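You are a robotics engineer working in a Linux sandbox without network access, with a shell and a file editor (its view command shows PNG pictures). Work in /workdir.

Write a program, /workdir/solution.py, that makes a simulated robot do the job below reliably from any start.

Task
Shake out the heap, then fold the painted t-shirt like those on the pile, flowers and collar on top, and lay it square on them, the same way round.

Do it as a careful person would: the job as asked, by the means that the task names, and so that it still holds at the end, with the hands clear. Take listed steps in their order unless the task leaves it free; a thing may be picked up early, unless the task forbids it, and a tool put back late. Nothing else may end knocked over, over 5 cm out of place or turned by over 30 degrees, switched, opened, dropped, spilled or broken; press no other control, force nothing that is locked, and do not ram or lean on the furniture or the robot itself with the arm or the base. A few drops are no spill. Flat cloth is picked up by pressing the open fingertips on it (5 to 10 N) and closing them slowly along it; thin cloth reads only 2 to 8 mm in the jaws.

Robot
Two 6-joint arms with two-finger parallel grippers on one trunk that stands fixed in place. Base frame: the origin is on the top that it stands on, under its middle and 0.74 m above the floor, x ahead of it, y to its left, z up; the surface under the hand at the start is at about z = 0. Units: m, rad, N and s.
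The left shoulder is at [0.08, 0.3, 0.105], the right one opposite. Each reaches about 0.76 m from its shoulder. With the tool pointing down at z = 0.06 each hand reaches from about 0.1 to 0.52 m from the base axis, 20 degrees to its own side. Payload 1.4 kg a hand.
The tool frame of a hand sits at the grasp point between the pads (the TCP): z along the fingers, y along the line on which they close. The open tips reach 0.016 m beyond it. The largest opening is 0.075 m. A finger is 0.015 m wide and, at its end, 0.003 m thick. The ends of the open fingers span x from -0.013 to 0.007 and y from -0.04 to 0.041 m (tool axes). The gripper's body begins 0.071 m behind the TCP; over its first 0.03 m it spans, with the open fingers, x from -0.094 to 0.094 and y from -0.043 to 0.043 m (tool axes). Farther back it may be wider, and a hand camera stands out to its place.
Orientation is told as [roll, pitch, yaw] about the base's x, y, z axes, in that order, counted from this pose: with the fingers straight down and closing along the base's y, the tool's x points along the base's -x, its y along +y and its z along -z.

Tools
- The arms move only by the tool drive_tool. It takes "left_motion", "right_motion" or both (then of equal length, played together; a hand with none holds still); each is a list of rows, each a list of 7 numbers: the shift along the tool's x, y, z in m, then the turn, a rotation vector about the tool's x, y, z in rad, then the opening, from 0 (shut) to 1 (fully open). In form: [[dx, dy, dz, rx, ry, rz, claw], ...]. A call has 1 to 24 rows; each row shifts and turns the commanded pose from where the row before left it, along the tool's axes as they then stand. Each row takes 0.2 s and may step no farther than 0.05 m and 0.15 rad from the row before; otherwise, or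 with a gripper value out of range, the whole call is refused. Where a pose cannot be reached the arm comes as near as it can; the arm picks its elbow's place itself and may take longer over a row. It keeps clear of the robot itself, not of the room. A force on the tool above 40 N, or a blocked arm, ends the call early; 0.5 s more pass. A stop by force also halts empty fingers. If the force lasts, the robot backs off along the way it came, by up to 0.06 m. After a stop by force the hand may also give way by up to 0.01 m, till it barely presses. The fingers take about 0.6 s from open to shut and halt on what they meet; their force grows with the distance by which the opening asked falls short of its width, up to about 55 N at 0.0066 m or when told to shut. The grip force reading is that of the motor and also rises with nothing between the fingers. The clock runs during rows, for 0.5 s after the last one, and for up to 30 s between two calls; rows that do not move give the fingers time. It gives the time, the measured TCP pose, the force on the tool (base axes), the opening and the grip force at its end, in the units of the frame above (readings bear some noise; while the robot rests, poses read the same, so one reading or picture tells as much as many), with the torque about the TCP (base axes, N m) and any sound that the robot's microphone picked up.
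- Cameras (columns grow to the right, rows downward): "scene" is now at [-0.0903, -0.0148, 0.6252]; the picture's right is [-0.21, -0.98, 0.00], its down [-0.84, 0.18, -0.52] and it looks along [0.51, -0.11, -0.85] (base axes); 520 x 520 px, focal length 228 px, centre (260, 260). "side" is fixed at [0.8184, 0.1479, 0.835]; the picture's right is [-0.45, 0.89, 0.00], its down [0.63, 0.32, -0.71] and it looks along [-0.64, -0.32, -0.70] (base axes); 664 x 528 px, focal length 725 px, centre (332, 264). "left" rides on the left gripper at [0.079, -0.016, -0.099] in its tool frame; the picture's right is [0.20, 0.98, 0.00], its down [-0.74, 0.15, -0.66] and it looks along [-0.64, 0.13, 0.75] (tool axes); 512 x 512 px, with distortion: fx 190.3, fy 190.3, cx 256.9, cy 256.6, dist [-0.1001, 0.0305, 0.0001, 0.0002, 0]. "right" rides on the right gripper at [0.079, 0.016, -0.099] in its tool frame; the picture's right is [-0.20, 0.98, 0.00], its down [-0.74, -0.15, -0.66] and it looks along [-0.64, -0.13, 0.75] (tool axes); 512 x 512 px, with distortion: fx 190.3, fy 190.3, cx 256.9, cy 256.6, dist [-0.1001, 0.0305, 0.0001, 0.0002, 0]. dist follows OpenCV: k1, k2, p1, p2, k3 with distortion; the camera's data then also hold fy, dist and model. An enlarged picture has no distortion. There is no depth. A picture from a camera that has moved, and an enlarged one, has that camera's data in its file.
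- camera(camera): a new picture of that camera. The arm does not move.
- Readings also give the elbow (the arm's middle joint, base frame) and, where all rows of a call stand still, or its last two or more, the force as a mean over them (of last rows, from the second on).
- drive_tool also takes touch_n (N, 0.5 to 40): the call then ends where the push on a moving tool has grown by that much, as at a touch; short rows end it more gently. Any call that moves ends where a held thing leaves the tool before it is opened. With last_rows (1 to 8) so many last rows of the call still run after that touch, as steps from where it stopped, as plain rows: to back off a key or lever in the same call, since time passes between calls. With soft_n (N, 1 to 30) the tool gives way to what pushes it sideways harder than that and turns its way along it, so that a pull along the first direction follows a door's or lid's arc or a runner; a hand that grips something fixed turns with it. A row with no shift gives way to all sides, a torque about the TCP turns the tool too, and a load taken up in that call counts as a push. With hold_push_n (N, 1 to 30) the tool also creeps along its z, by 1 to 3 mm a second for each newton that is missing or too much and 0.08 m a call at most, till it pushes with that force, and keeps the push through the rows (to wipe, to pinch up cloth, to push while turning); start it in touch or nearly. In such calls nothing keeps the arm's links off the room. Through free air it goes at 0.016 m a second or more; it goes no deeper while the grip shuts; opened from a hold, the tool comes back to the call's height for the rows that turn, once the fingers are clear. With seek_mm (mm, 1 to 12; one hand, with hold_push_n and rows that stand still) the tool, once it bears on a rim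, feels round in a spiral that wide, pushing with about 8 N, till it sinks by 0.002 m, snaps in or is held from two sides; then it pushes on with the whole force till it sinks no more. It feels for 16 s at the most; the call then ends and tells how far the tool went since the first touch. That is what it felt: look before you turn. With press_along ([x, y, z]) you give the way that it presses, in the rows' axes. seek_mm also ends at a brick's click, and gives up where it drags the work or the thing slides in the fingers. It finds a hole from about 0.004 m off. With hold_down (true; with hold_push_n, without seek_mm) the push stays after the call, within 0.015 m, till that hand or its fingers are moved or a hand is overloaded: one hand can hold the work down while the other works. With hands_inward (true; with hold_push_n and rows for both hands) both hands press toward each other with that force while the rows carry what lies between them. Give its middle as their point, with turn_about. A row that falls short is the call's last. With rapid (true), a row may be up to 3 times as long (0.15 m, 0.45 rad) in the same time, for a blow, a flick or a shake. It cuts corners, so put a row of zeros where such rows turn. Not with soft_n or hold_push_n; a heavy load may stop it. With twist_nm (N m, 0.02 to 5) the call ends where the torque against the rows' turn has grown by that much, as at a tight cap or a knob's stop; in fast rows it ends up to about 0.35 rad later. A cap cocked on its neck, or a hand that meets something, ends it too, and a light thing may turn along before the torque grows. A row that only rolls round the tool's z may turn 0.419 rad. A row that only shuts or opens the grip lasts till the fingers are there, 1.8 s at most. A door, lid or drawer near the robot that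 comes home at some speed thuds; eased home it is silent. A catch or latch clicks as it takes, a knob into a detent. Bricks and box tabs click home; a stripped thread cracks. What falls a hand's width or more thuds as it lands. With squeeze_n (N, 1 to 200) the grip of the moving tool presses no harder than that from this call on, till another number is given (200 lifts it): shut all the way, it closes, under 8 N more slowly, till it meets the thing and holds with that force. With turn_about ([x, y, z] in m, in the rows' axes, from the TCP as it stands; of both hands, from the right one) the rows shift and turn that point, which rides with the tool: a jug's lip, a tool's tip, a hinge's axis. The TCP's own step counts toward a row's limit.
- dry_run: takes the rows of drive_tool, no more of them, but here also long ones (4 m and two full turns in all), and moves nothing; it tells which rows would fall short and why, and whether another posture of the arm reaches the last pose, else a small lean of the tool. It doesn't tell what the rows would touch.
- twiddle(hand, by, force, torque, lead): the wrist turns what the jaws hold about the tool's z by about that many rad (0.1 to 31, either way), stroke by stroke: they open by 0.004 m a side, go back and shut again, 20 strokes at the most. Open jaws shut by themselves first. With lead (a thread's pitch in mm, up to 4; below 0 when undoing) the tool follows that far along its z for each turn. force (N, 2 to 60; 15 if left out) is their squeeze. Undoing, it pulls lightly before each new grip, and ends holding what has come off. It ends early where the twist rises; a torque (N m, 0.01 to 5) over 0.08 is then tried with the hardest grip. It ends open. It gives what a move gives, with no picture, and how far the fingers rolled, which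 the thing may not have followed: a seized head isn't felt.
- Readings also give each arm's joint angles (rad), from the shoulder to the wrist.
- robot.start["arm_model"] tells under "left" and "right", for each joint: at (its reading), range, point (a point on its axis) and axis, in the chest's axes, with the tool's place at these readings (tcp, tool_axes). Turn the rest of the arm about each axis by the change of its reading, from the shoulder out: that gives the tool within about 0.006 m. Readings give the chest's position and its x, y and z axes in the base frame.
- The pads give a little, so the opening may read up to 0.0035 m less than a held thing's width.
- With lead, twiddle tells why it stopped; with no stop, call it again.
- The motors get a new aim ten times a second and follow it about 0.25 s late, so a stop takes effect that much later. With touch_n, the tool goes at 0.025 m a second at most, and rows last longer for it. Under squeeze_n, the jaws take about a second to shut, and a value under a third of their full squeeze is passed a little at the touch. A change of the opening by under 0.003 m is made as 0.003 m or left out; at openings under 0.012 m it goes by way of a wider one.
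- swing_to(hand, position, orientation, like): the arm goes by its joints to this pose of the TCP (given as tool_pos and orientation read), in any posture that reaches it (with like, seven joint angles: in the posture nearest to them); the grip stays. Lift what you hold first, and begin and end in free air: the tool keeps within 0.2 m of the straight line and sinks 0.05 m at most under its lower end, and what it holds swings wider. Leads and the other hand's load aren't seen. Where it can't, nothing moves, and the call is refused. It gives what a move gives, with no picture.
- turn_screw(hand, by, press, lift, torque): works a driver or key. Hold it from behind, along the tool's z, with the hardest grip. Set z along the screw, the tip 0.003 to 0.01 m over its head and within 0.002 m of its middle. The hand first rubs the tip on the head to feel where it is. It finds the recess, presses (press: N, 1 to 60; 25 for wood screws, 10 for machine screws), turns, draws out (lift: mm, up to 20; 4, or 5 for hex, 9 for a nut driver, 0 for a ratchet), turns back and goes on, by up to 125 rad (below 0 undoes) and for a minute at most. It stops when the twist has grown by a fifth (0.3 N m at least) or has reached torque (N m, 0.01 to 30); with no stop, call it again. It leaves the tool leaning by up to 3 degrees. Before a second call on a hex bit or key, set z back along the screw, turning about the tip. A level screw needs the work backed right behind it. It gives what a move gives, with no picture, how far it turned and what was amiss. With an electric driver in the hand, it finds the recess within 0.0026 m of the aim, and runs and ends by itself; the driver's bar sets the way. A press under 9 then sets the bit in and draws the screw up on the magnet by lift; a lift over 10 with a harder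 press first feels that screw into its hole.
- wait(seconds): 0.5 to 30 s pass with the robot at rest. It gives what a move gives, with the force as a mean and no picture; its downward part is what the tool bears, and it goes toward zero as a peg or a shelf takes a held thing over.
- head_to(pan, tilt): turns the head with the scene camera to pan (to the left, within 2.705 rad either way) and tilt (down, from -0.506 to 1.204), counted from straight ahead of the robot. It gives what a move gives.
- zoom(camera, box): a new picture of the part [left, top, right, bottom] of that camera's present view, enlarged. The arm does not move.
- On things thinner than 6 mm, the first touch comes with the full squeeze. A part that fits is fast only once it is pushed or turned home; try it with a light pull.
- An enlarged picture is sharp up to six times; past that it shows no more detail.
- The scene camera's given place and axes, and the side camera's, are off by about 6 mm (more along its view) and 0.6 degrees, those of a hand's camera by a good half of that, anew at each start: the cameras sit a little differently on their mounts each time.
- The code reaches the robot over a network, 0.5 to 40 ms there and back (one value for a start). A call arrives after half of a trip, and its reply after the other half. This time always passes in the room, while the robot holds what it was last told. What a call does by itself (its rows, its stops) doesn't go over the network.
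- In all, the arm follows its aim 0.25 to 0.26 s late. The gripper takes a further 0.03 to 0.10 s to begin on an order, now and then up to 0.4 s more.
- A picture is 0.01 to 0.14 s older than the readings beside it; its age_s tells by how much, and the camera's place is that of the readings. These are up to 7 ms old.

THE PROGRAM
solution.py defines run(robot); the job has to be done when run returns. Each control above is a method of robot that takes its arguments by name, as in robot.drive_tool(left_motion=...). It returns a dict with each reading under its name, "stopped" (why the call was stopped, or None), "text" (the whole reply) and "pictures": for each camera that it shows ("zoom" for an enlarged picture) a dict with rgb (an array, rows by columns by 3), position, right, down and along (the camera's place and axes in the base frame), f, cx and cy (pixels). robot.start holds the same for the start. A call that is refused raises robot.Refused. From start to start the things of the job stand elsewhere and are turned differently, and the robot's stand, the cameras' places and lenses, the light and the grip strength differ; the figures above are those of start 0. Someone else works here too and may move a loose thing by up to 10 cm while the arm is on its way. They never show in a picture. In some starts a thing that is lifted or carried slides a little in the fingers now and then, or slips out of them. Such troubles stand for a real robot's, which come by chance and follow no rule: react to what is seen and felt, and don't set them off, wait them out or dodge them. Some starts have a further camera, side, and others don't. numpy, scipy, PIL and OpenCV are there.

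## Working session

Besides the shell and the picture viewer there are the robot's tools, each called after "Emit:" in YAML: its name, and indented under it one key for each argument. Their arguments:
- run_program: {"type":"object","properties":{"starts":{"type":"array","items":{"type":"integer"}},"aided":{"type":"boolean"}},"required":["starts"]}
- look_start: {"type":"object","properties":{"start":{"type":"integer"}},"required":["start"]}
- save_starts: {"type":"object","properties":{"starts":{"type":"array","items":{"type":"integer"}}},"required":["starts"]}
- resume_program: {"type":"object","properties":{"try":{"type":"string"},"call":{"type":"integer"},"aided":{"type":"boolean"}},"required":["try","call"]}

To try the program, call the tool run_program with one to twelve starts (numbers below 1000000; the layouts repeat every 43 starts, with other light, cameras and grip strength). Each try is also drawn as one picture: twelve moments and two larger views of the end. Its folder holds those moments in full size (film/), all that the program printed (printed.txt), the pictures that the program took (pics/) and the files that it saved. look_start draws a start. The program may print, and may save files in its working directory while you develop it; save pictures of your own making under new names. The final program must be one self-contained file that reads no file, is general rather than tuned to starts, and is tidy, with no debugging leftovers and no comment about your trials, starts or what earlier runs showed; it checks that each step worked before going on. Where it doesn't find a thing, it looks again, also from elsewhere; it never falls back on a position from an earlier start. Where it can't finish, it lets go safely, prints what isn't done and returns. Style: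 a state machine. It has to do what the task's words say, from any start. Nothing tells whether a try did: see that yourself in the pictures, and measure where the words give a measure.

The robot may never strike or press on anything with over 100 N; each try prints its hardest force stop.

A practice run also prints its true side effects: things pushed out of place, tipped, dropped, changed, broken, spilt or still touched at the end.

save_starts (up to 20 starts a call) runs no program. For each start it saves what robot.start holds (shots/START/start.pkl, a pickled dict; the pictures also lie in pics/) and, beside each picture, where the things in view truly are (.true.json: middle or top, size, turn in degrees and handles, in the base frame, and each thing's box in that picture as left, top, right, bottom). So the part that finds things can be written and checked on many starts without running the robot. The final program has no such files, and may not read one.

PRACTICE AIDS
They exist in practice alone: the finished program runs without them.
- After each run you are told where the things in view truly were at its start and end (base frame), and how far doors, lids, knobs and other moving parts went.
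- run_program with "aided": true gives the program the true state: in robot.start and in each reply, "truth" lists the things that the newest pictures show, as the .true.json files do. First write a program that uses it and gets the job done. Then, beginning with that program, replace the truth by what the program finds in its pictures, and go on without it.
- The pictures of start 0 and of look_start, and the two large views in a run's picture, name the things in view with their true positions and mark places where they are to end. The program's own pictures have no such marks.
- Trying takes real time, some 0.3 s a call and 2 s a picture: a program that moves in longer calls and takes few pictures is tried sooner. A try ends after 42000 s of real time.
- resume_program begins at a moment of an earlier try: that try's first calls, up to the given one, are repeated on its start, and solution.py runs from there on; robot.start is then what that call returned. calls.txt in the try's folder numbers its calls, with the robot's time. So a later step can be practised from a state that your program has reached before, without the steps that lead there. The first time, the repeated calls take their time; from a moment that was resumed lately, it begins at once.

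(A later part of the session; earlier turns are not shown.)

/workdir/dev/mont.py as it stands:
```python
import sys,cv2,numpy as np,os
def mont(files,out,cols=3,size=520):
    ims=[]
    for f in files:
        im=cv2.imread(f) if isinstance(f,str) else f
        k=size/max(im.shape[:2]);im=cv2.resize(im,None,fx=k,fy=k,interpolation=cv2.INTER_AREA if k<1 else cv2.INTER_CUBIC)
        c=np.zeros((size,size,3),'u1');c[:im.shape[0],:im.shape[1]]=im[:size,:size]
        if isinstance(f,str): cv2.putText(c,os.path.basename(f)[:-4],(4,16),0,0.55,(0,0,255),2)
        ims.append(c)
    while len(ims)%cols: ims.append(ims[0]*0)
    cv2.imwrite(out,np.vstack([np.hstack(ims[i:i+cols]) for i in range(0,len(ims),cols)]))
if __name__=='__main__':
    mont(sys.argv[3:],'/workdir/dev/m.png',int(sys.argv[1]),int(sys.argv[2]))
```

```bash
cd /workdir/dev; cat p5.py; cat hook.py; cat sub.py; cat sm.sh
```

```text
# ----------------------------------------------------------------- the job

class Job(Bench):
    """The state machine: each state is a method that gives the next one."""
    MOST_STEPS = 150
    WIDTH = 0.19
    SLEEVE = (0.2, -0.045)
    # The outline of the shirt once it is laid down by a corner of its hem (y below 0) and the cuff across from that.
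    DIAGONAL = np.array([(0.02, 0.25), (0.02, 0.08), (0.02, -0.08), (0.02, -0.25), (0.11, -0.2), (0.21, -0.14), (0.3, -0.125),
                         (0.29, 0.0), (0.26, 0.09), (0.19, 0.17), (0.11, 0.22), (0.16, 0.08), (0.16, -0.07)])
    # Out, down and back over the fold: distance ahead and height of the shoulder and of the hem's corner, and their span.
    FLING = np.array([(0.12, 0.455, 0.12, 0.385, 0.394), (0.285, 0.43, 0.235, 0.38, 0.392), (0.265, 0.35, 0.22, 0.33, 0.395),
                      (0.08, 0.194, 0.07, 0.19, 0.4), (-0.03, 0.107, -0.035, 0.11, 0.395), (-0.105, 0.044, -0.11, 0.045, 0.38),
                      (-0.075, 0.049, -0.08, 0.05, 0.375), (-0.04, 0.02, -0.045, 0.02, 0.375)])

    def __init__(self, robot):
        super().__init__(robot)
        self.folds, self.collar, self.holds = 0, None, {}
        self.tried, self.known = [], False
        self.failed, self.undone = [], "the shirt is not folded"

    def run(self):
        """Go from state to state till the shirt lies neatly on the pile, or trying on makes no sense."""
        state = self.survey
        for _ in range(self.MOST_STEPS):
            try:
                state = state()
            except Exception as trouble:
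                print(f"{state.__name__}: {trouble}")
                self.failed.append(state)
                state = self.recover if self.failed.count(state) < 8 else None
            if state is None:
                break
        if self.undone:
            for last_step in (self.put_down, self.arms.park):
                with suppress(Setback, self.arms.robot.Refused):
                    last_step()
            print("Not done:", self.undone)

    def rest_clear_of(self, points):
        for hand in HANDS:
            self.arms.find_rest(hand, self.eye, points)
        self.arms.park()

    def survey(self):
        """Take the arms out of the way, find the errors of arms and camera, and find the pile."""
        cloth = np.zeros(self.grid.shape, bool)
        for _ in range(3):
            cloth |= self.eye.view().cloth & (self.room.inside(self.grid.xy) > 0)
            self.rest_clear_of(at(self.grid.xy[morph(cloth, cv2.MORPH_DILATE, 12)][::150], 0.02))
        calibrate(self.arms, self.eye)
        self.pile = self.room.pile = Pile(self.eye, self.eye.view())
        self.rest_clear_of(self.pile.points())
        self.gauge = Gauge(self.eye, self.pile)
        return self.judge

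    def recover(self):
        self.put_down()
        return self.judge if self.gauge else self.search

    def search(self):
        """Turn the head and move the arms, to see the table from elsewhere."""
        self.failed.append(self.search)
        count = self.failed.count(self.search)
        if count > 4:
            return None
        self.eye.face(0.15 * count * (-1) ** count)
        hiding = [self.eye.onto_table(self.arms.balls(hand)[7:]) for hand in HANDS]
        self.rest_clear_of(np.vstack([at(np.vstack(hiding), 0), *([self.pile.points()] if self.pile else [])]))
        return self.judge if self.gauge else self.survey

    def judge(self):
        """Look how the shirt lies and choose what to do with it; the last fold begun may or may not have been made."""
        self.arms.park()
        try:
            self.sight = sight = self.look()
        except Setback:
            return self.search if self.inspect in self.failed else self.inspect
        area = self.grid.area(sight.mask)
        if self.pile.covered and area < 0.025 and self.inspect not in self.failed:
            return self.inspect
        self.lie = lie = Lie(sight)
        self.known = self.folds < 2 and lie.misfit < (0.01 if area > 0.085 else 0.0075)
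        if self.folds >= 2:
            self.box = (Box, Packet)[self.folds - 2](self.eye.at_height(sight.rim, 0.01), self.collar)
            self.collar = self.box.collar
        choices = ((self.stack, self.folds == 3 and self.box.fits(0.205, 0.27)),
                   (self.fold_half, self.folds == 2 and self.box.fits(0.39, 0.46)),
                   (self.fold_side, self.folds in (1, 2) and lie.misfit < 0.0045 and lie.side_fold() is not None),
                   (self.spread, self.known))
        return self.first_of(*(state for state, fits in choices if fits), *[self.rehang] * int(self.known))

    def first_of(self, *states):
        """The first of the states that has not failed too often; else the shirt is shaken out anew."""
        return next((state for state in states if self.failed.count(state) < 3), self.take_corner)

    @property
    def hem_hand(self):
        """The hand on whose side the hem must lie for the folded shirt to face as those on the pile do."""
        return "right" if self.pile.axes[1, 1] < 0 else "left"

    def laid(self, folds=0):
        self.release(*HANDS)
        self.folds, self.failed = folds, []
        return self.judge

    # Shaking out: the lowest point of hanging cloth is one of its corners.

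    def pinch_corner(self, corners, hand):
        """Pinch the first of the corners that the hand can take, if any; a corner is a point and the way inward from it."""
        for point, inward in corners:
            choices = self.grips({hand: (point, across(inward))})
            grips, cost = min(choices, key=lambda choice: choice[1] + choice[0][hand].axes[:2, 0] @ inward)
            if cost < 5:
                self.tried.append(point[:2])
                self.holds[hand] = grips[hand].axes, inward
                self.pinch(grips)
                return True
        return False

    def take_first(self, corners, favoured=None):
        """Pinch one of each hand's corners, with the favoured hand or that which can best lay the shirt out afterward."""
        self.folds, plans = 0, {hand: self.plan_trail(hand) for hand in HANDS}
        for hand in sorted(HANDS, key=lambda hand: plans[hand][2] + self.room.hemmed_in[hand] - 3 * (hand == favoured)):
            if self.pinch_corner(corners[hand], hand):
                self.trail = hand, *plans[hand][:2]
                return self.shake_out
        raise Setback("no corner of the shirt is in reach")

    def take_corner(self):
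        """Pinch a corner of the shirt on the table: a far and sharp one, a new one, and if it can be told one that suits the hand."""
        sight, lie, corners = self.sight, self.lie, {}
        for hand in HANDS:
            wanted = lie.placed(lie.fit, np.array(lie.SPOTS["hem" if hand == self.hem_hand else "cuff"]) * [[1, 1], [-1, 1]])

            def rank(corner):
                suits = self.known and norm(wanted - corner[0]).min() < 0.05
                return 2 * corner[2] - norm(corner[0] - sight.middle) + sum(norm(corner[0] - old) < 0.05 for old in self.tried[-3:]) - 0.7 * suits

            corners[hand] = [(at(self.eye.at_height(point, 0.015) + 0.025 * inward, 0), inward) for point, inward, _ in sorted(sight.corners, key=rank)]
            corners[hand].append((at(sight.middle, 0), heading(0.0)))
        return self.take_first(corners, self.known and self.hem_hand)

    def take_off(self):
        """Pinch the shirt that lies amiss on the pile."""
        corners = sorted(self.verdict.holds(), key=lambda corner: sum(norm(corner[0][:2] - old) < 0.03 for old in self.tried[-3:]))
        return self.take_first(dict.fromkeys(HANDS, corners))

    def plan_trail(self, hand):
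        """A way for one hand to lay the hanging shirt's tail where the other can pinch it; its site and cost."""
        way = np.linspace([0.08, 0.0, 0.53], [-0.37, 0.0, 0.2], 4)
        tail = np.array([[0.0, 0.0, 0.0], [-0.1, 0.07, 0.0], [-0.1, -0.07, 0.0], [-0.2, 0.06, 0.0], [-0.2, -0.06, 0.0], [-0.28, 0.0, 0.0]])
        site, cost = self.site({hand: way}, tail, np.arange(-50, 51, 10) - 90 * SIDE[hand], {OTHER[hand]: tail[:3]})
        return {hand: site(way)}, site, cost

    def shake_out(self):
        """Hang the shirt from one hand, shake it, lay its tail on the table and pinch that with the other."""
        hand, ways, site = self.trail
        self.undone = "the shirt is not folded"
        self.hoist(ways)
        self.shake(at(-heading(site.angle), 0), 3)
        self.arms.move(*self.along(ways, 0.07)[1:])
        self.check_hold()
        corners = sorted((corner for corner in self.look().corners if norm(corner[0] - site.origin) < 0.3),
                         key=lambda corner: 0.1 * corner[2] - corner[0] @ heading(site.angle))
        if not self.pinch_corner([(at(point + 0.02 * inward, 0), inward) for point, inward, _ in corners[:2]], OTHER[hand]):
            raise Setback("the shirt's tail is out of reach")
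        return self.lay_across

    def rehang(self):
        """Take a corner of the hem in the hand that is to hold it, and the cuff across from it in the other."""
        for side in (1, -1):
            spots = {self.hem_hand: self.spot("hem", -side), OTHER[self.hem_hand]: self.spot("cuff", side)}
            if all(spots.values()):
                grips, cost = self.grips(spots)[0]
                if cost < 5:
                    self.folds, self.holds = 0, {hand: (grips[hand].axes, -across(spots[hand][1])) for hand in HANDS}
                    self.pinch(grips)
                    return self.lay_across
        return self.take_corner

    def go_slung(self, ways):
        """Take the cloth that both hands hold to the first points of the ways; gives the goals along them."""
        goals, _ = self.arms.attitudes(*self.slung({hand: self.arms.aim(hand) for hand in HANDS}, self.holds, ways))
        self.arms.move(*through(goals[:3], 0.07))
        self.check_hold()
        return goals[2:]

    def lay_across(self):
        """Hang the shirt taut between both hands, shake it and lay it down."""
        def level(span):
            return {hand: np.array([[0.0, SIDE[hand] * span / 2, 0.14]]) for hand in HANDS}

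        site, _ = self.site(level(0.5), [(x, y, 0) for x in (-0.08, 0.08) for y in (-0.2, 0, 0.2)], np.arange(-40, 41, 10), {})
        span = float(np.clip(norm(self.arms.pose("left")[0] - self.arms.pose("right")[0]), 0.3, 0.42))
        span += self.tauten(self.go_slung(site.ways(level(span)))[0], 0.5, 0.06)
        height = np.interp(span, [0.35, 0.47], [0.47, 0.35])
        hem_hand = self.hem_hand
        ways = {hand: np.linspace([height - 0.02, SIDE[hand] * span / 2, height], [0.0, SIDE[hand] * span / 2, 0.04 + 0.03 * (hand != hem_hand)], 4)
                for hand in HANDS}
        later = {hem_hand: ways[hem_hand][-1] * [0, 1, 0] - [[0, 0, 0], [0.02, 0, 0]], OTHER[hem_hand]: np.array([[0.28, 0.0, 0.0]])}
        site, _ = self.site(ways, at(self.DIAGONAL * [1, -SIDE[hem_hand]], 0), np.arange(-80, 81, 4), later)
        goals = self.go_slung(site.ways(ways))
        self.shake(at(-heading(site.angle), 0), 2)
        self.arms.move(*through(goals[1:], 0.06))
        self.check_hold()
        self.tried += [point[:2] for point, _, _ in goals[-1].values()]
        return self.laid()

    # Spreading and folding

    def spot(self, name, side):
        """Where and how to pinch a point of the pattern, or None if it does not lie free."""
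        lie, sight = self.lie, self.sight
        own = np.array(lie.SPOTS[name]) * [side, 1]
        if not lie.lies_free(own):
            return None
        point, inner = lie.placed(lie.fit, np.array([own, own + 0.01 * np.array(lie.INWARD[name]) * [side, 1]]))
        if name == "shoulder":
            inward = unit(inner - point)
            return at(sight.rim[norm(sight.rim - point).argmin()] + 0.016 * inward, 0), across(inward)
        tip, inward, _ = min(sight.corners, key=lambda corner: norm(corner[0] - point))
        return (at(tip + 0.02 * inward, 0), across(inward)) if norm(tip - point) < 0.05 else None

    def spread(self):
        """Hang the shirt by one side and fling it down; if it comes to lie on its face, fold that side over too."""
        lie, hem_hand, options = self.lie, self.hem_hand, []
        for side in (1, -1):
            spots = self.spot("hem", side), self.spot("shoulder", side)
            if not all(spots):
                continue
            inward = np.diff(lie.placed(lie.fit, np.array([[0.08 * side, -0.1], [0.07 * side, -0.1]])), axis=0)[0]
            doubled = lie.turned_over(np.array([0.24 * side, -0.1])) != lie.turned_over(np.array([0.08 * side, -0.1]))
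            choices = self.grips({hem_hand: spots[0], OTHER[hem_hand]: spots[1]})
            grips, cost = choices[0]
            edge = unit((grips["left"].point - grips["right"].point)[:2])
            flips = across(inward) @ edge < 0 and not doubled
            if cost < 6:
                options.append((0.3 * cost - 1.5 * flips + doubled, choices, edge, flips))
        if not options:
            return self.first_of(self.rehang)
        _, choices, edge, flips = min(options, key=lambda option: option[0])
        ways, site = self.plan_spread(hem_hand)
        grips, goals = self.best_course(choices, lambda grips: self.slung(
            {hand: (point + 0.025 * UP, axes) for hand, (point, axes) in grips.items()},
            {hand: (grip.axes, -SIDE[hand] * edge) for hand, grip in grips.items()}, ways))
        self.folds = 0
        self.pinch(grips)
        self.arms.move(*through(goals[:2], 0.07))
        goals, extra = goals[2:], self.tauten(goals[2], 0.42, 0.02)
        self.shake(at(heading(site.angle), 0), 1)
        chest = np.mgrid[-0.08:0.08:0.008, -0.08:0.08:0.008].reshape(2, -1).T
        hem, top = ways[hem_hand][0], ways[OTHER[hem_hand]][0]
        folding = flips and self.eye.sees_flowers(top + (chest[:, :1] + 0.11) * unit(hem - top) + (chest[:, 1:] - 0.15) * UP)
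        courses = [self.widened(goals, share * extra) for share in (1, 0.5, 0)]
        self.arms.move_best([*through(each[1:-3], 0.13), *through(each[-3:-2], 0.06)] for each in courses)
        if folding:
            self.arms.move_best(through(each[-2:]) for each in courses)
        self.check_hold()
        return self.laid(int(folding))

    def plan_spread(self, hem_hand):
        """The hands' ways out, down and back over the fold, at a site that also suits the later folds."""
        top = -SIDE[hem_hand]
        top_x, top_z, hem_x, hem_z, span = self.FLING.T
        ways = {hem_hand: np.c_[hem_x, (-0.014 - span / 2) * top, hem_z], OTHER[hem_hand]: np.c_[top_x, (span / 2 - 0.014) * top, top_z]}
        cloth = np.array([(-0.1, 0.2), (-0.1, 0), (-0.1, -0.215), (0.03, -0.215), (0.16, -0.215), (0.16, -0.14), (0.16, -0.07),
                          (0.16, 0.0), (0.2, 0.04), (0.24, 0.11), (0.15, 0.18), (0.03, 0.215), (-0.08, -0.26), (0.08, -0.26)]) * [1, top]
        ends = [[0.0, 0.21 * top, 0.0], [0.0, -0.225 * top, 0.0]]
        later = {hem_hand: np.array([[0.14, -0.175 * top, 0], *ends]), OTHER[hem_hand]: np.array([[0.195, 0.14 * top, 0], *ends])}

        haul = Haul(self)

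        def trouble(site):
            def pinching(x, y, closing, slack):
                spots = [(site([side * x, y * top, 0]), spun(np.array([side * closing, top]), site.angle)) for side in (1, -1)]
                return np.minimum(*[self.rough_costs(each, slack) for each in self.either_way(*spots)])

            folded = at(site([0.0, -0.14 * top, 0.0]), site.angle + np.pi * (top > 0))
            return 0.5 * (pinching(0.065, 0.18, 0.0, 0.9) + pinching(0.066, -0.25, 0.0, 3.0) + pinching(0.07, -0.04, 0.0, 0.9) + haul.trouble(folded))

        site, _ = self.site(ways, at(cloth, 0), np.arange(-60, 91, 5), later, trouble)
        return site.ways(ways), site

    def within(self, point, height, inset=0.021):
        """The nearest place at which both fingertips stand on the shirt, whose edge lies at a height."""
        places = self.grid.xy[self.grid.depth(self.grid.fill(self.eye.at_height(self.sight.rim, height))) >= inset]
        return at(places[norm(places - point[:2]).argmin()], 0)

    def fold_side(self):
        """Fold the second side over by its hem and its sleeve, a little farther at the hem, which is to lie hidden."""
        lie = self.lie
        side, outward = -lie.side_fold(), -heading(lie.fit[3])
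        shirt, self.collar = Site(lie.fit[:2], lie.fit[2]), side * across(outward)
        line = 0.75 * self.WIDTH + (outward @ lie.unfolded(np.array([0.0, -0.1])) - lie.fit[4]) / 2
        hem, sleeve = (self.within(shirt([x * side, y, 0]), 0.003) for x, y in ((0.18, -0.44), self.SLEEVE))

        def target(point):
            along = (point - (hem + sleeve) / 2)[:2] @ self.collar
            return point + at(2 * (line - 0.009 + 0.04 * along - point[:2] @ outward) * outward + 0.04 * along * self.collar, 0)

        self.folds = 2
        self.fold(self.grips(*self.either_way((hem, outward), (sleeve, outward)), slack=0.9), target)
        return self.judge

    def fold_half(self):
        """Fold the collar down over the hem by the shoulders, with the flaps that lie on them."""
        box, frame = self.box, self.box.frame
        spots = [(frame([side * (box.width - 0.028), box.length - 0.034, 0]), self.collar) for side in (-1, 1)]
        line = box.length - 0.01 - self.pile.size[1]

        def target(point):
            x, y = spun(point[:2] - frame.origin, -frame.angle)
            return frame([1.06 * x, 2 * line - y, 0.015])

        self.fold(self.grips(*self.either_way(*spots), slack=0.9), target)
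        self.folds, self.collar = 3, -self.collar
        return self.judge

    def stack(self):
        """Draw the folded shirt by the ends of its fold onto the pile, or first to where the hands can change sides."""
        box, haul = self.box, Haul(self)
        length = self.pile.size[1] / 2
        frame = Site(box.frame([0, length - box.length, 0])[:2], box.frame.angle)
        for side, poses, heights, onto in haul.routes(np.r_[frame.origin, frame.angle]):
            own = {hand: np.array([side * SIDE[hand] * (box.width - 0.025), 0.018 - length, 0]) for hand in HANDS}

            def course(grips):
                ways = {}
                for hand, grip in grips.items():
                    held = at(spun(self.anchor(grip, self.collar)[:2] - frame.origin, -frame.angle), 0) * [1.04, 1, 1] - [0, 0.02, 0]
                    ways[hand] = np.vstack([at(grip.point, heights[0]), haul.tips(hand, at(Site(poses[1:, :2], poses[1:, 2])(held), heights[1:]))])
                return ways, {hand: turn(2, poses[:, 2] - poses[0, 2]) @ grip.axes for hand, grip in grips.items()}

            try:
                grips, goals = self.best_course(self.grips({hand: (frame(own[hand]), -self.collar) for hand in HANDS}, slack=0.9), course)
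                break
            except Setback:
                continue
        else:
            raise Setback("there is no way onto the pile")
        self.pinch(grips)
        self.arms.move(*through(goals[:-3]))
        self.check_hold()
        self.arms.move_true(through(goals[-3:-2]))
        self.arms.move_true(through(goals[-2:]))
        self.collar = across(heading(poses[-1, 2]))
        self.release(*HANDS)
        return self.inspect if onto else self.judge

    def inspect(self):
        """Measure the shirt on the pile, and take it off again unless it lies neatly."""
        self.arms.park()
        self.verdict = Verdict(self.pile, *self.gauge.measure())
        flaws = self.verdict.flaws()
        self.undone = flaws and "the shirt is on the pile, but " + ", ".join(flaws)
        return self.take_off if flaws else None


# ================================================================ development hooks
import builtins, os, re, time, pickle
np.set_printoptions(precision=3, suppress=True, linewidth=220)
_log = open('log.txt', 'w', buffering=1)
def print(*a, **k): builtins.print(*a, file=_log, **k)
START = int(re.findall(r'start(\d+)', os.getcwd())[-1])
class Spy:
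    def __init__(s, robot):
        s._r = robot; s.start = robot.start; s.Refused = robot.Refused; s.n = 0; s.clock = 0; s.truth = robot.start.get('truth'); s.t0 = time.time()
    def __getattr__(s, name):
        def call(**k):
            t = time.time(); out = getattr(s._r, name)(**k); s.n += 1
            if out.get('truth'): s.truth = out['truth']
            if 'clock' in out:
                extra = [l for l in out['text'].split('\n') if not l.startswith(('left_', 'right_', 'chest', 'clock', 'head', 'stops so')) and 'joints allow' not in l]
                hs = [h for h in HANDS if h + '_motion' in k]
                print(f'  [{s.n} {name} wall {time.time()-t:.0f} dt {out["clock"]-s.clock:.1f} t {out["clock"]}]', *[f'{h[0].upper()} {out[h+"_tool_pos"]} F{out[h+"_wrist_force"]} w {out[h+"_grip_width"]}' for h in hs], *(['!!', extra] if extra else []))
                s.clock = out['clock']
            return out
        return call
    def shirt(s):
        return next((t for t in s.truth or [] if t['name'].startswith('painted t')), None)
_count = [0]
def keep(name, im, obj=None):
    _count[0] += 1
    f = f'k{_count[0]:03d}_{name}'
    print('KEEP', f, obj['n'] if obj else '')
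    cv2.imwrite(f + '.jpg', im[..., ::-1], [cv2.IMWRITE_JPEG_QUALITY, 92])
    if obj: pickle.dump(obj, open(f + '.pkl', 'wb'))
def sub(f,*pairs):
    s=open(f).read()
    for a,b in zip(pairs[::2],pairs[1::2]):
        assert s.count(a)==1,(f,a,s.count(a));s=s.replace(a,b)
    open(f,'w').write(s)
def cut(f,a,b,new):
    s=open(f).read();i=s.index(a);k=s.index(b,i) if b else len(s)
    open(f,'w').write(s[:i]+new+s[k:])
#!/bin/bash
# one line per run
for d in "$@"; do echo "== $(basename $d)"; grep -E '^(STATE|SETBACK|LOOK judge|BOX|OWN|Trace|SPAN|KEEP.*judge|NOT|CHECK)' $d/log.txt | sed -E 's/ call.*//; s/^STATE //; s/LOOK judge ([0-9.]*) area ([0-9.]*).*/[\1]/; s/^SPAN ([0-9.]*).*/sp\1/; s/^KEEP k0*([0-9]*)_judge ([0-9]*)/k\1@\2/' | grep -v '^judge' | tr '\n' ' '; echo; done
```

```bash
cd /workdir/dev; ./sm.sh ../runs/089_start*; cat z.py; cat t52.py; cat st.py; cat t39.py; cat t54.py; cat t55.py
```

```text
== 089_start0
survey [] k1@77 take_corner shake_out lay_across sp0.439 [10.6] k3@100 take_corner shake_out lay_across sp0.5 [1.9] k5@122 spread sp0.387 [3.2] k6@134 spread sp0.4 [1.7] k7@147 fold_side [5.1] k8@156 BOX [ 0.283 -0.008] 16.0 [0.193 0.426 0.952 0.002] fold_half [] k10@166 BOX [ 0.332 -0.173] -162.0 [0.199 0.23  0.929 0.003] stack inspect OWN corners [[-77, -113, 54], [109, -94, 43], [119, 81, 42], [-85, 99, 54]] neck [7, 103, 43] hem,cuffs [[-40, 52, 50], [41, 77, 49], [79, 37, 60], [-58, 38, 55]] top 0.082 est [-2, 10, 0] CHECK off [ 33. -10. -19.   5.] bulge [15.  5. 10.  3.] [ 1.7  0.7  0.9 -0.2  0.7  0.4] REDO take_off shake_out lay_across sp0.484 [6.0] k15@211 spread rehang take_corner shake_out lay_across sp0.441 [13.1] k17@233 take_corner shake_out lay_across sp0.471 [] k19@255 
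== 089_start10
survey [] k1@69 take_corner shake_out lay_across sp0.42 [12.8] k3@91 take_corner shake_out lay_across sp0.416 [8.4] k5@113 take_corner shake_out lay_across sp0.477 SETBACK a hand fell short recover SETBACK a hand fell short recover SETBACK a hand fell short recover SETBACK a hand fell short recover SETBACK a hand fell short recover SETBACK a hand fell short recover SETBACK a hand fell short recover SETBACK a hand fell short 
== 089_start11
survey [] k1@74 take_corner shake_out lay_across sp0.462 [4.3] k3@97 spread rehang lay_across sp0.5 [3.5] k4@111 spread sp0.371 [6.1] k5@124 spread rehang take_corner shake_out lay_across sp0.491 [7.2] k7@146 spread rehang take_corner shake_out lay_across sp0.5 [3.3] k9@168 spread rehang SETBACK a hand holds no cloth recover [3.8] k10@175 spread rehang SETBACK a hand holds no cloth recover [4.0] k11@182 spread rehang SETBACK a hand holds no cloth recover [4.2] k12@189 spread sp0.388 [13.9] k13@202 take_corner shake_out lay_across sp0.466 [6.0] k15@224 spread sp0.393 [4.6] k16@235 
== 089_start12
survey [] k1@73 take_corner shake_out lay_across sp0.425 [2.8] k3@96 spread sp0.4 [4.0] k4@109 fold_side [6.0] k5@118 BOX [0.277 0.049] 29.0 [0.185 0.423 0.912 0.002] fold_half [] k7@129 BOX [ 0.372 -0.114] -129.0 [0.17  0.198 0.922 0.014] take_corner shake_out SETBACK the shirt's tail is out of reach recover [] k10@142 take_corner shake_out SETBACK the shirt's tail is out of reach recover [] k12@154 take_corner shake_out lay_across sp0.472 [4.9] k14@177 spread rehang take_corner shake_out lay_across sp0.486 [16.3] k16@199 take_corner shake_out lay_across sp0.488 [5.5] k18@221 spread rehang take_corner shake_out lay_across sp0.491 [3.1] k20@243 
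== 089_start14
survey [] k1@69 take_corner shake_out lay_across sp0.478 [8.6] k3@91 take_corner shake_out lay_across sp0.419 [9.7] k5@113 take_corner shake_out lay_across sp0.447 [13.8] k7@135 take_corner shake_out lay_across sp0.426 [4.6] k9@158 spread rehang lay_across sp0.5 [5.4] k10@172 spread sp0.397 [1.6] k11@185 fold_side [5.4] k12@194 BOX [0.282 0.055] 30.0 [0.188 0.423 0.946 0.001] fold_half [] k14@204 BOX [ 0.377 -0.105] -145.0 [0.194 0.236 0.86  0.007] stack inspect OWN corners [[-85, -122, 53], [99, -112, 51], [86, 99, 60], [-101, 65, 56]] neck [-19, 89, 43] hem,cuffs [[-56, 61, 53], [9, 64, 51], [18, 24, 60], [-73, -33, 68]] top 0.086 est [-12, -7, 0] CHECK off [ 26. -13.  -7.  -3.] bulge [47.  7.  8.  5.] [ 1.3  0.9  3.  -0.5  0.9  0.2] REDO take_off SETBACK a hand holds no cloth recover [] k18@234 
== 089_start18
survey [] k1@77 take_corner shake_out lay_across sp0.4 [8.7] k3@99 take_corner shake_out lay_across sp0.5 [1.7] k5@121 spread sp0.419 [2.9] k6@133 spread sp0.4 [1.4] k7@146 fold_side [5.8] k8@155 BOX [ 0.263 -0.048] 13.0 [0.185 0.425 0.956 0.002] fold_half [] k10@166 BOX [ 0.29  -0.219] -154.0 [0.191 0.204 0.938 0.012] take_corner shake_out lay_across sp0.33 [11.0] k13@188 take_corner shake_out lay_across sp0.5 [1.7] k15@211 spread sp0.397 [4.9] k16@222 spread sp0.4 [1.2] k17@234 spread sp0.4 [1.3] k18@247 
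== 089_start19
survey [] k1@77 take_corner shake_out SETBACK the shirt's tail is out of reach recover [] k3@89 take_corner shake_out lay_across sp0.5 [3.1] k5@112 spread rehang lay_across sp0.5 [4.4] k6@126 spread sp0.406 [2.0] k7@139 spread sp0.396 [1.4] k8@152 fold_side [5.4] k9@161 BOX [ 0.28  -0.011] 17.0 [0.187 0.427 0.951 0.002] fold_half [] k11@172 BOX [ 0.324 -0.167] -162.0 [0.189 0.219 0.92  0.019] stack inspect OWN corners [[-83, -102, 59], [97, -136, 60], [148, 32, 33], [-34, 91, 67]] neck [65, 72, 44] hem,cuffs [[4, 34, 64], [77, 57, 47], [92, -15, 53], [-77, 30, 57]] top 0.079 est [14, -10, 0] CHECK off [ 27. -16.  -0.  -6.] bulge [ 8.  7. 20.  3.] [ 1.4  1.2  1.2 -0.   0.7  0.7] REDO take_off shake_out lay_across sp0.476 [3.6] k16@217 spread rehang take_corner shake_out lay_across sp0.5 [2.1] k18@239 
== 089_start2
survey [] k1@81 take_corner shake_out lay_across sp0.472 [4.7] k3@103 spread sp0.393 [1.9] k4@116 fold_side [5.2] k5@125 BOX [ 0.271 -0.024] 23.0 [0.188 0.424 0.958 0.002] fold_half SETBACK the arms have no clear way recover SETBACK the arms have no clear way recover SETBACK the arms have no clear way recover SETBACK the arms have no clear way recover SETBACK the arms have no clear way recover SETBACK the arms have no clear way recover SETBACK the arms have no clear way recover SETBACK the arms have no clear way 
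== 089_start21
survey [] k1@77 take_corner shake_out lay_across sp0.261 [13.0] k3@97 take_corner shake_out lay_across sp0.439 [8.2] k5@119 spread rehang lay_across sp0.415 [9.6] k6@134 spread rehang take_corner shake_out lay_across sp0.485 [3.1] k8@156 spread rehang lay_across sp0.5 [3.9] k9@170 spread sp0.4 [5.9] k10@182 spread sp0.42 [1.4] k11@196 spread sp0.415 [1.9] k12@209 spread sp0.419 [1.9] k13@223 fold_side [5.7] k14@232 BOX [0.303 0.02 ] 20.0 [0.192 0.427 0.914 0.013] fold_half [] k16@243 BOX [ 0.365 -0.147] -153.0 [0.178 0.207 0.944 0.01 ] stack inspect OWN corners [[82, -120, 55], [136, 43, 39], [-54, 84, 61], [-88, -107, 55]] neck [51, 75, 54] hem,cuffs [[-2, 60, 50], [63, 70, 48], [74, 3, 67], [-67, 30, 60]] top 0.087 est [-8, -6, 0] CHECK off [ 37. -24. -22.  -8.] bulge [24. 14. 10. 10.] [ 1.9  1.5  1.5 -0.1  0.8  1.2] REDO take_off shake_out SETBACK the shirt's tail is out of reach recover [] k21@277 
== 089_start23
survey [] k1@77 take_corner shake_out lay_across sp0.464 [3.1] k3@99 spread rehang lay_across sp0.5 [3.4] k4@113 spread sp0.386 [1.6] k5@125 spread sp0.366 [1.7] k6@138 fold_side [5.0] k7@147 BOX [0.265 0.003] 6.0 [0.187 0.42  0.951 0.002] fold_half [] k9@157 BOX [ 0.28  -0.146] -182.0 [0.196 0.192 0.944 0.019] take_corner shake_out lay_across sp0.347 [9.4] k12@179 take_corner shake_out lay_across sp0.5 SETBACK stopped in row 6 (right hand): the arm was blocked (forearm on something outside); the commanded pose is now the measured one recover [3.7] k14@202 spread rehang take_corner shake_out lay_across sp0.5 SETBACK stopped in row 6 (right hand): the arm was blocked (upper arm on something outside); the commanded pose is now the measured one recover [4.5] k16@225 spread sp0.163 [5.9] k17@238 
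== 089_start3
survey [] k1@73 take_corner shake_out lay_across sp0.465 [9.4] k3@95 take_corner shake_out lay_across sp0.484 [1.7] k5@117 spread rehang SETBACK a hand fell short recover [1.7] k6@122 spread rehang SETBACK a hand fell short recover [1.7] k7@126 spread rehang SETBACK a hand fell short recover [1.7] k8@130 spread take_corner shake_out lay_across sp0.5 [3.5] k10@152 spread sp0.38 [1.7] k11@165 fold_side [5.5] k12@174 BOX [0.297 0.025] 21.0 [0.182 0.423 0.942 0.002] fold_half [] k14@185 BOX [ 0.365 -0.152] -154.0 [0.183 0.205 0.917 0.004] stack SETBACK there is no way onto the pile recover [] k16@187 BOX [ 0.365 -0.152] -154.0 [0.184 0.205 0.918 0.004] stack SETBACK there is no way onto the pile recover [] k18@189 BOX [ 0.365 -0.152] -154.0 [0.184 0.205 0.918 0.004] stack SETBACK there is no way onto the pile recover [] k20@191 BOX [ 0.365 -0.152] -154.0 [0.184 0.206 0.918 0.004] take_corner shake_out lay_across sp0.283 [13.3] k23@212 take_corner shake_out lay_across sp0.5 [2.3] k25@234 
== 089_start4
survey [] k1@73 take_corner shake_out lay_across sp0.322 [12.8] k3@94 take_corner shake_out lay_across sp0.5 [3.5] k5@116 spread sp0.335 [6.2] k6@127 spread sp0.414 [7.8] k7@140 spread rehang take_corner shake_out lay_across sp0.499 [9.5] k9@163 take_corner shake_out lay_across sp0.5 [2.3] k11@185 spread rehang take_corner shake_out lay_across sp0.5 [3.5] k13@207 spread rehang take_corner shake_out lay_across sp0.48 [10.3] k15@230 
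"""usage: z.py cols size files  (pkl -> close-up of the shirt, jpg as it is)"""
import sys,pickle,cv2,numpy as np
from mont import mont
ims=[]
for f in sys.argv[3:]:
    if not f.endswith('.pkl'): ims.append(f);continue
    d=pickle.load(open(f,'rb'));im=d['pic']['rgb'][...,::-1]
    b=cv2.morphologyEx((im[...,0].astype(int)-im[...,2]>45).astype('u1'),cv2.MORPH_OPEN,np.ones((3,3)))
    n,l,st,c=cv2.connectedComponentsWithStats(b);x,y,w,h,_=st[1+st[1:,4].argmax()];r=max(w,h)//2+12;cx,cy=x+w//2,y+h//2
    im=im[max(cy-r,0):cy+r,max(cx-r,0):cx+r]
    im=np.ascontiguousarray(np.clip(im*1.35,0,255).astype('u1'));cv2.putText(im,f.split('/')[-2].replace('start','s')+' '+f.split('/')[-1][1:4],(3,12),0,r/500+0.1,(0,0,255),1)
    ims.append(im)
mont(ims,'m.png',int(sys.argv[1]),int(sys.argv[2]))
exec(open('lib.py').read())
for f in sys.argv[1:]:
    pts,yl,truth,pd=load(f);p=Pile.__new__(Pile);vars(p).update(pd)
    try: v=Verdict(p,pts,yl)
    except Setback as e: print(f,e);continue
    print(f[8:],'off',(v.offsets*1000).round(),'bulge',(v.bulges*1000).round(),'fill %.2f top %.3f'%(v.fill,v.top),'fl',yl.sum(),(pts[yl,:2].mean(0)-p.flowers.mean(0)).round(3),'size',p.size,np.round(list(v.measures.values()),1))
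"""Load a kept state into a Job on the stand-in: j=state('059_start0/k005_judge')"""
import sys,os,pickle,numpy as np,builtins
from fake import Fake
os.makedirs('/tmp/000_start0',exist_ok=True);_d=os.getcwd();os.chdir('/tmp/000_start0');sys.path.insert(0,'/workdir')
import solution as S
from solution import *
os.chdir(_d);S.print=print=builtins.print;S.keep=lambda *a:None
def state(name,cls=None):
    run,pk=name.split('/');st=int(run.split('start')[1]);k=pickle.load(open(f'/workdir/runs/{name}.pkl','rb'))
    r=Fake(st);r.o=dict(k['arms']['reply']);r.o['truth']=k['truth'];r.start=dict(r.o);r.truth=k['truth'];r.n=0;r.clock=0
    r.shirt=lambda:None
    c=pickle.load(open(f'/workdir/runs/{run}/cal.pkl','rb'));r.zoom=lambda **_:dict(pictures={'zoom':k['pic']},text='');r.pic=c['whole']
    os.chdir('/tmp/000_start0');j=(cls or S.Dev).resumed(r,run,pk);os.chdir(_d);j.true=next((t for t in k['truth'] or [] if t['name'].startswith('painted t')),None)
    return j
"""dry-run states from kept looks: t39.py name..."""
from st import *
import traceback
Arms.play=S._play
for n in sys.argv[1:]:
    j=state(n);print('=====',n);f=j.judge
    try:
        for i in range(3):
            j.state=f.__name__;print('STATE',j.state);f=f()
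            if i==0: print('misfit',round(j.lie.misfit*1000,1))
            if f.__name__=='judge': break
    except Setback as e: print('SETBACK',e)
"""box measures of all kept strips and packets"""
from st import *
import glob,builtins
from mont import mont
ims=[]
for f in sorted(glob.glob('../runs/0[78]*/k*_judge.pkl')):
    d=pickle.load(open(f,'rb'));jb=d.get('job',{})
    if jb.get('folds',0)<2: continue
    n=f[8:-4]
    try:
        j=state(n);g=Bench.look(j)
        b=(Box,Packet)[jb['folds']-2](j.eye.at_height(g.rim,0.01),jb['collar'])
    except Exception as e: builtins.print(n,'ERR',e);continue
    builtins.print(n,jb['folds'],np.round([2*b.width,2*b.length,b.fill,b.bulge],3))
    G=Grid((-0.16,0.16),(-0.25,0.25),0.0015);pts=b.frame(at(G.xy,0.01))
    im=cv2.remap(d['pic']['rgb'],project(d['pic'],pts,j.eye.error).astype('f4'),None,1)[...,::-1].copy()
    cv2.polylines(im,[np.round(G.cell(np.array([[1,1],[1,-1],[-1,-1],[-1,1]])*[b.width,b.length])[:,::-1]).astype('i4')],True,(0,255,0),1)
    cv2.putText(im,f'{n[:3]} {n[9:-6]} f{b.fill:.2f} b{b.bulge*1000:.0f}',(3,14),0,0.5,(0,0,255),1);ims.append(im)
ims+=[0*ims[0]]*(-len(ims)%5)
cv2.imwrite('m.png',np.vstack([np.hstack(ims[i:i+5]) for i in range(0,len(ims),5)]))
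"""draw haul routes: t55.py name..."""
from st import *
import builtins
ims=[]
for n in sys.argv[1:]:
    j=state(n);S.print=lambda *a,**k:None;j.state='judge';j.judge();b=j.box;L=j.pile.size[1]/2
    fr=Site(b.frame([0,L-b.length,0])[:2],b.frame.angle);side,poses,h,onto=next(Haul(j).routes(np.r_[fr.origin,fr.angle]))
    g=j.grid;im=j.sight.view.rgb[...,::-1].copy();P=lambda c:np.round(g.cell(c)[...,::-1]).astype(np.int32)
    for p in poses: cv2.polylines(im,[P(Site(p[:2],p[2])([[-.07,-.1,0],[.07,-.1,0]]))],False,(0,0,255),1)
    cv2.polylines(im,[P(Site(j.pile.middle,j.pile.angle)(np.array([[1,1,0],[1,-1,0],[-1,-1,0],[-1,1,0]])*[.095,.115,0]))],True,(0,255,0),1)
    cv2.putText(im,n,(10,30),0,0.6,(0,0,255),1);ims.append(im[:460,60:560]);builtins.print(n,j.room.normals.round(1).tolist(),j.room.offsets,j.room.walled)
ims+=[0*ims[0]]*(-len(ims)%3)
cv2.imwrite('m.png',np.vstack([np.hstack(ims[i:i+3]) for i in range(0,len(ims),3)]))
```

```bash
cd /workdir/dev; ls ../runs/089_start{0,14,19,21}/k*{inspect,relief,top}*.jpg; python3 z.py 4 450 ../runs/089_start0/k011_top.jpg ../runs/089_start14/k015_top.jpg ../runs/089_start19/k012_top.jpg ../runs/089_start21/k017_top.jpg ../runs/089_start{0,14,19,21}/k*inspect.jpg ../runs/089_start{0,14,19,21}/k*relief.jpg
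```

```text
../runs/089_start0/k009_top.jpg
../runs/089_start0/k011_top.jpg
../runs/089_start0/k012_inspect.jpg
../runs/089_start0/k013_relief.jpg
../runs/089_start14/k013_top.jpg
../runs/089_start14/k015_top.jpg
../runs/089_start14/k016_inspect.jpg
../runs/089_start14/k017_relief.jpg
../runs/089_start19/k010_top.jpg
../runs/089_start19/k012_top.jpg
../runs/089_start19/k013_inspect.jpg
../runs/089_start19/k014_relief.jpg
../runs/089_start21/k015_top.jpg
../runs/089_start21/k017_top.jpg
../runs/089_start21/k018_inspect.jpg
../runs/089_start21/k019_relief.jpg
```

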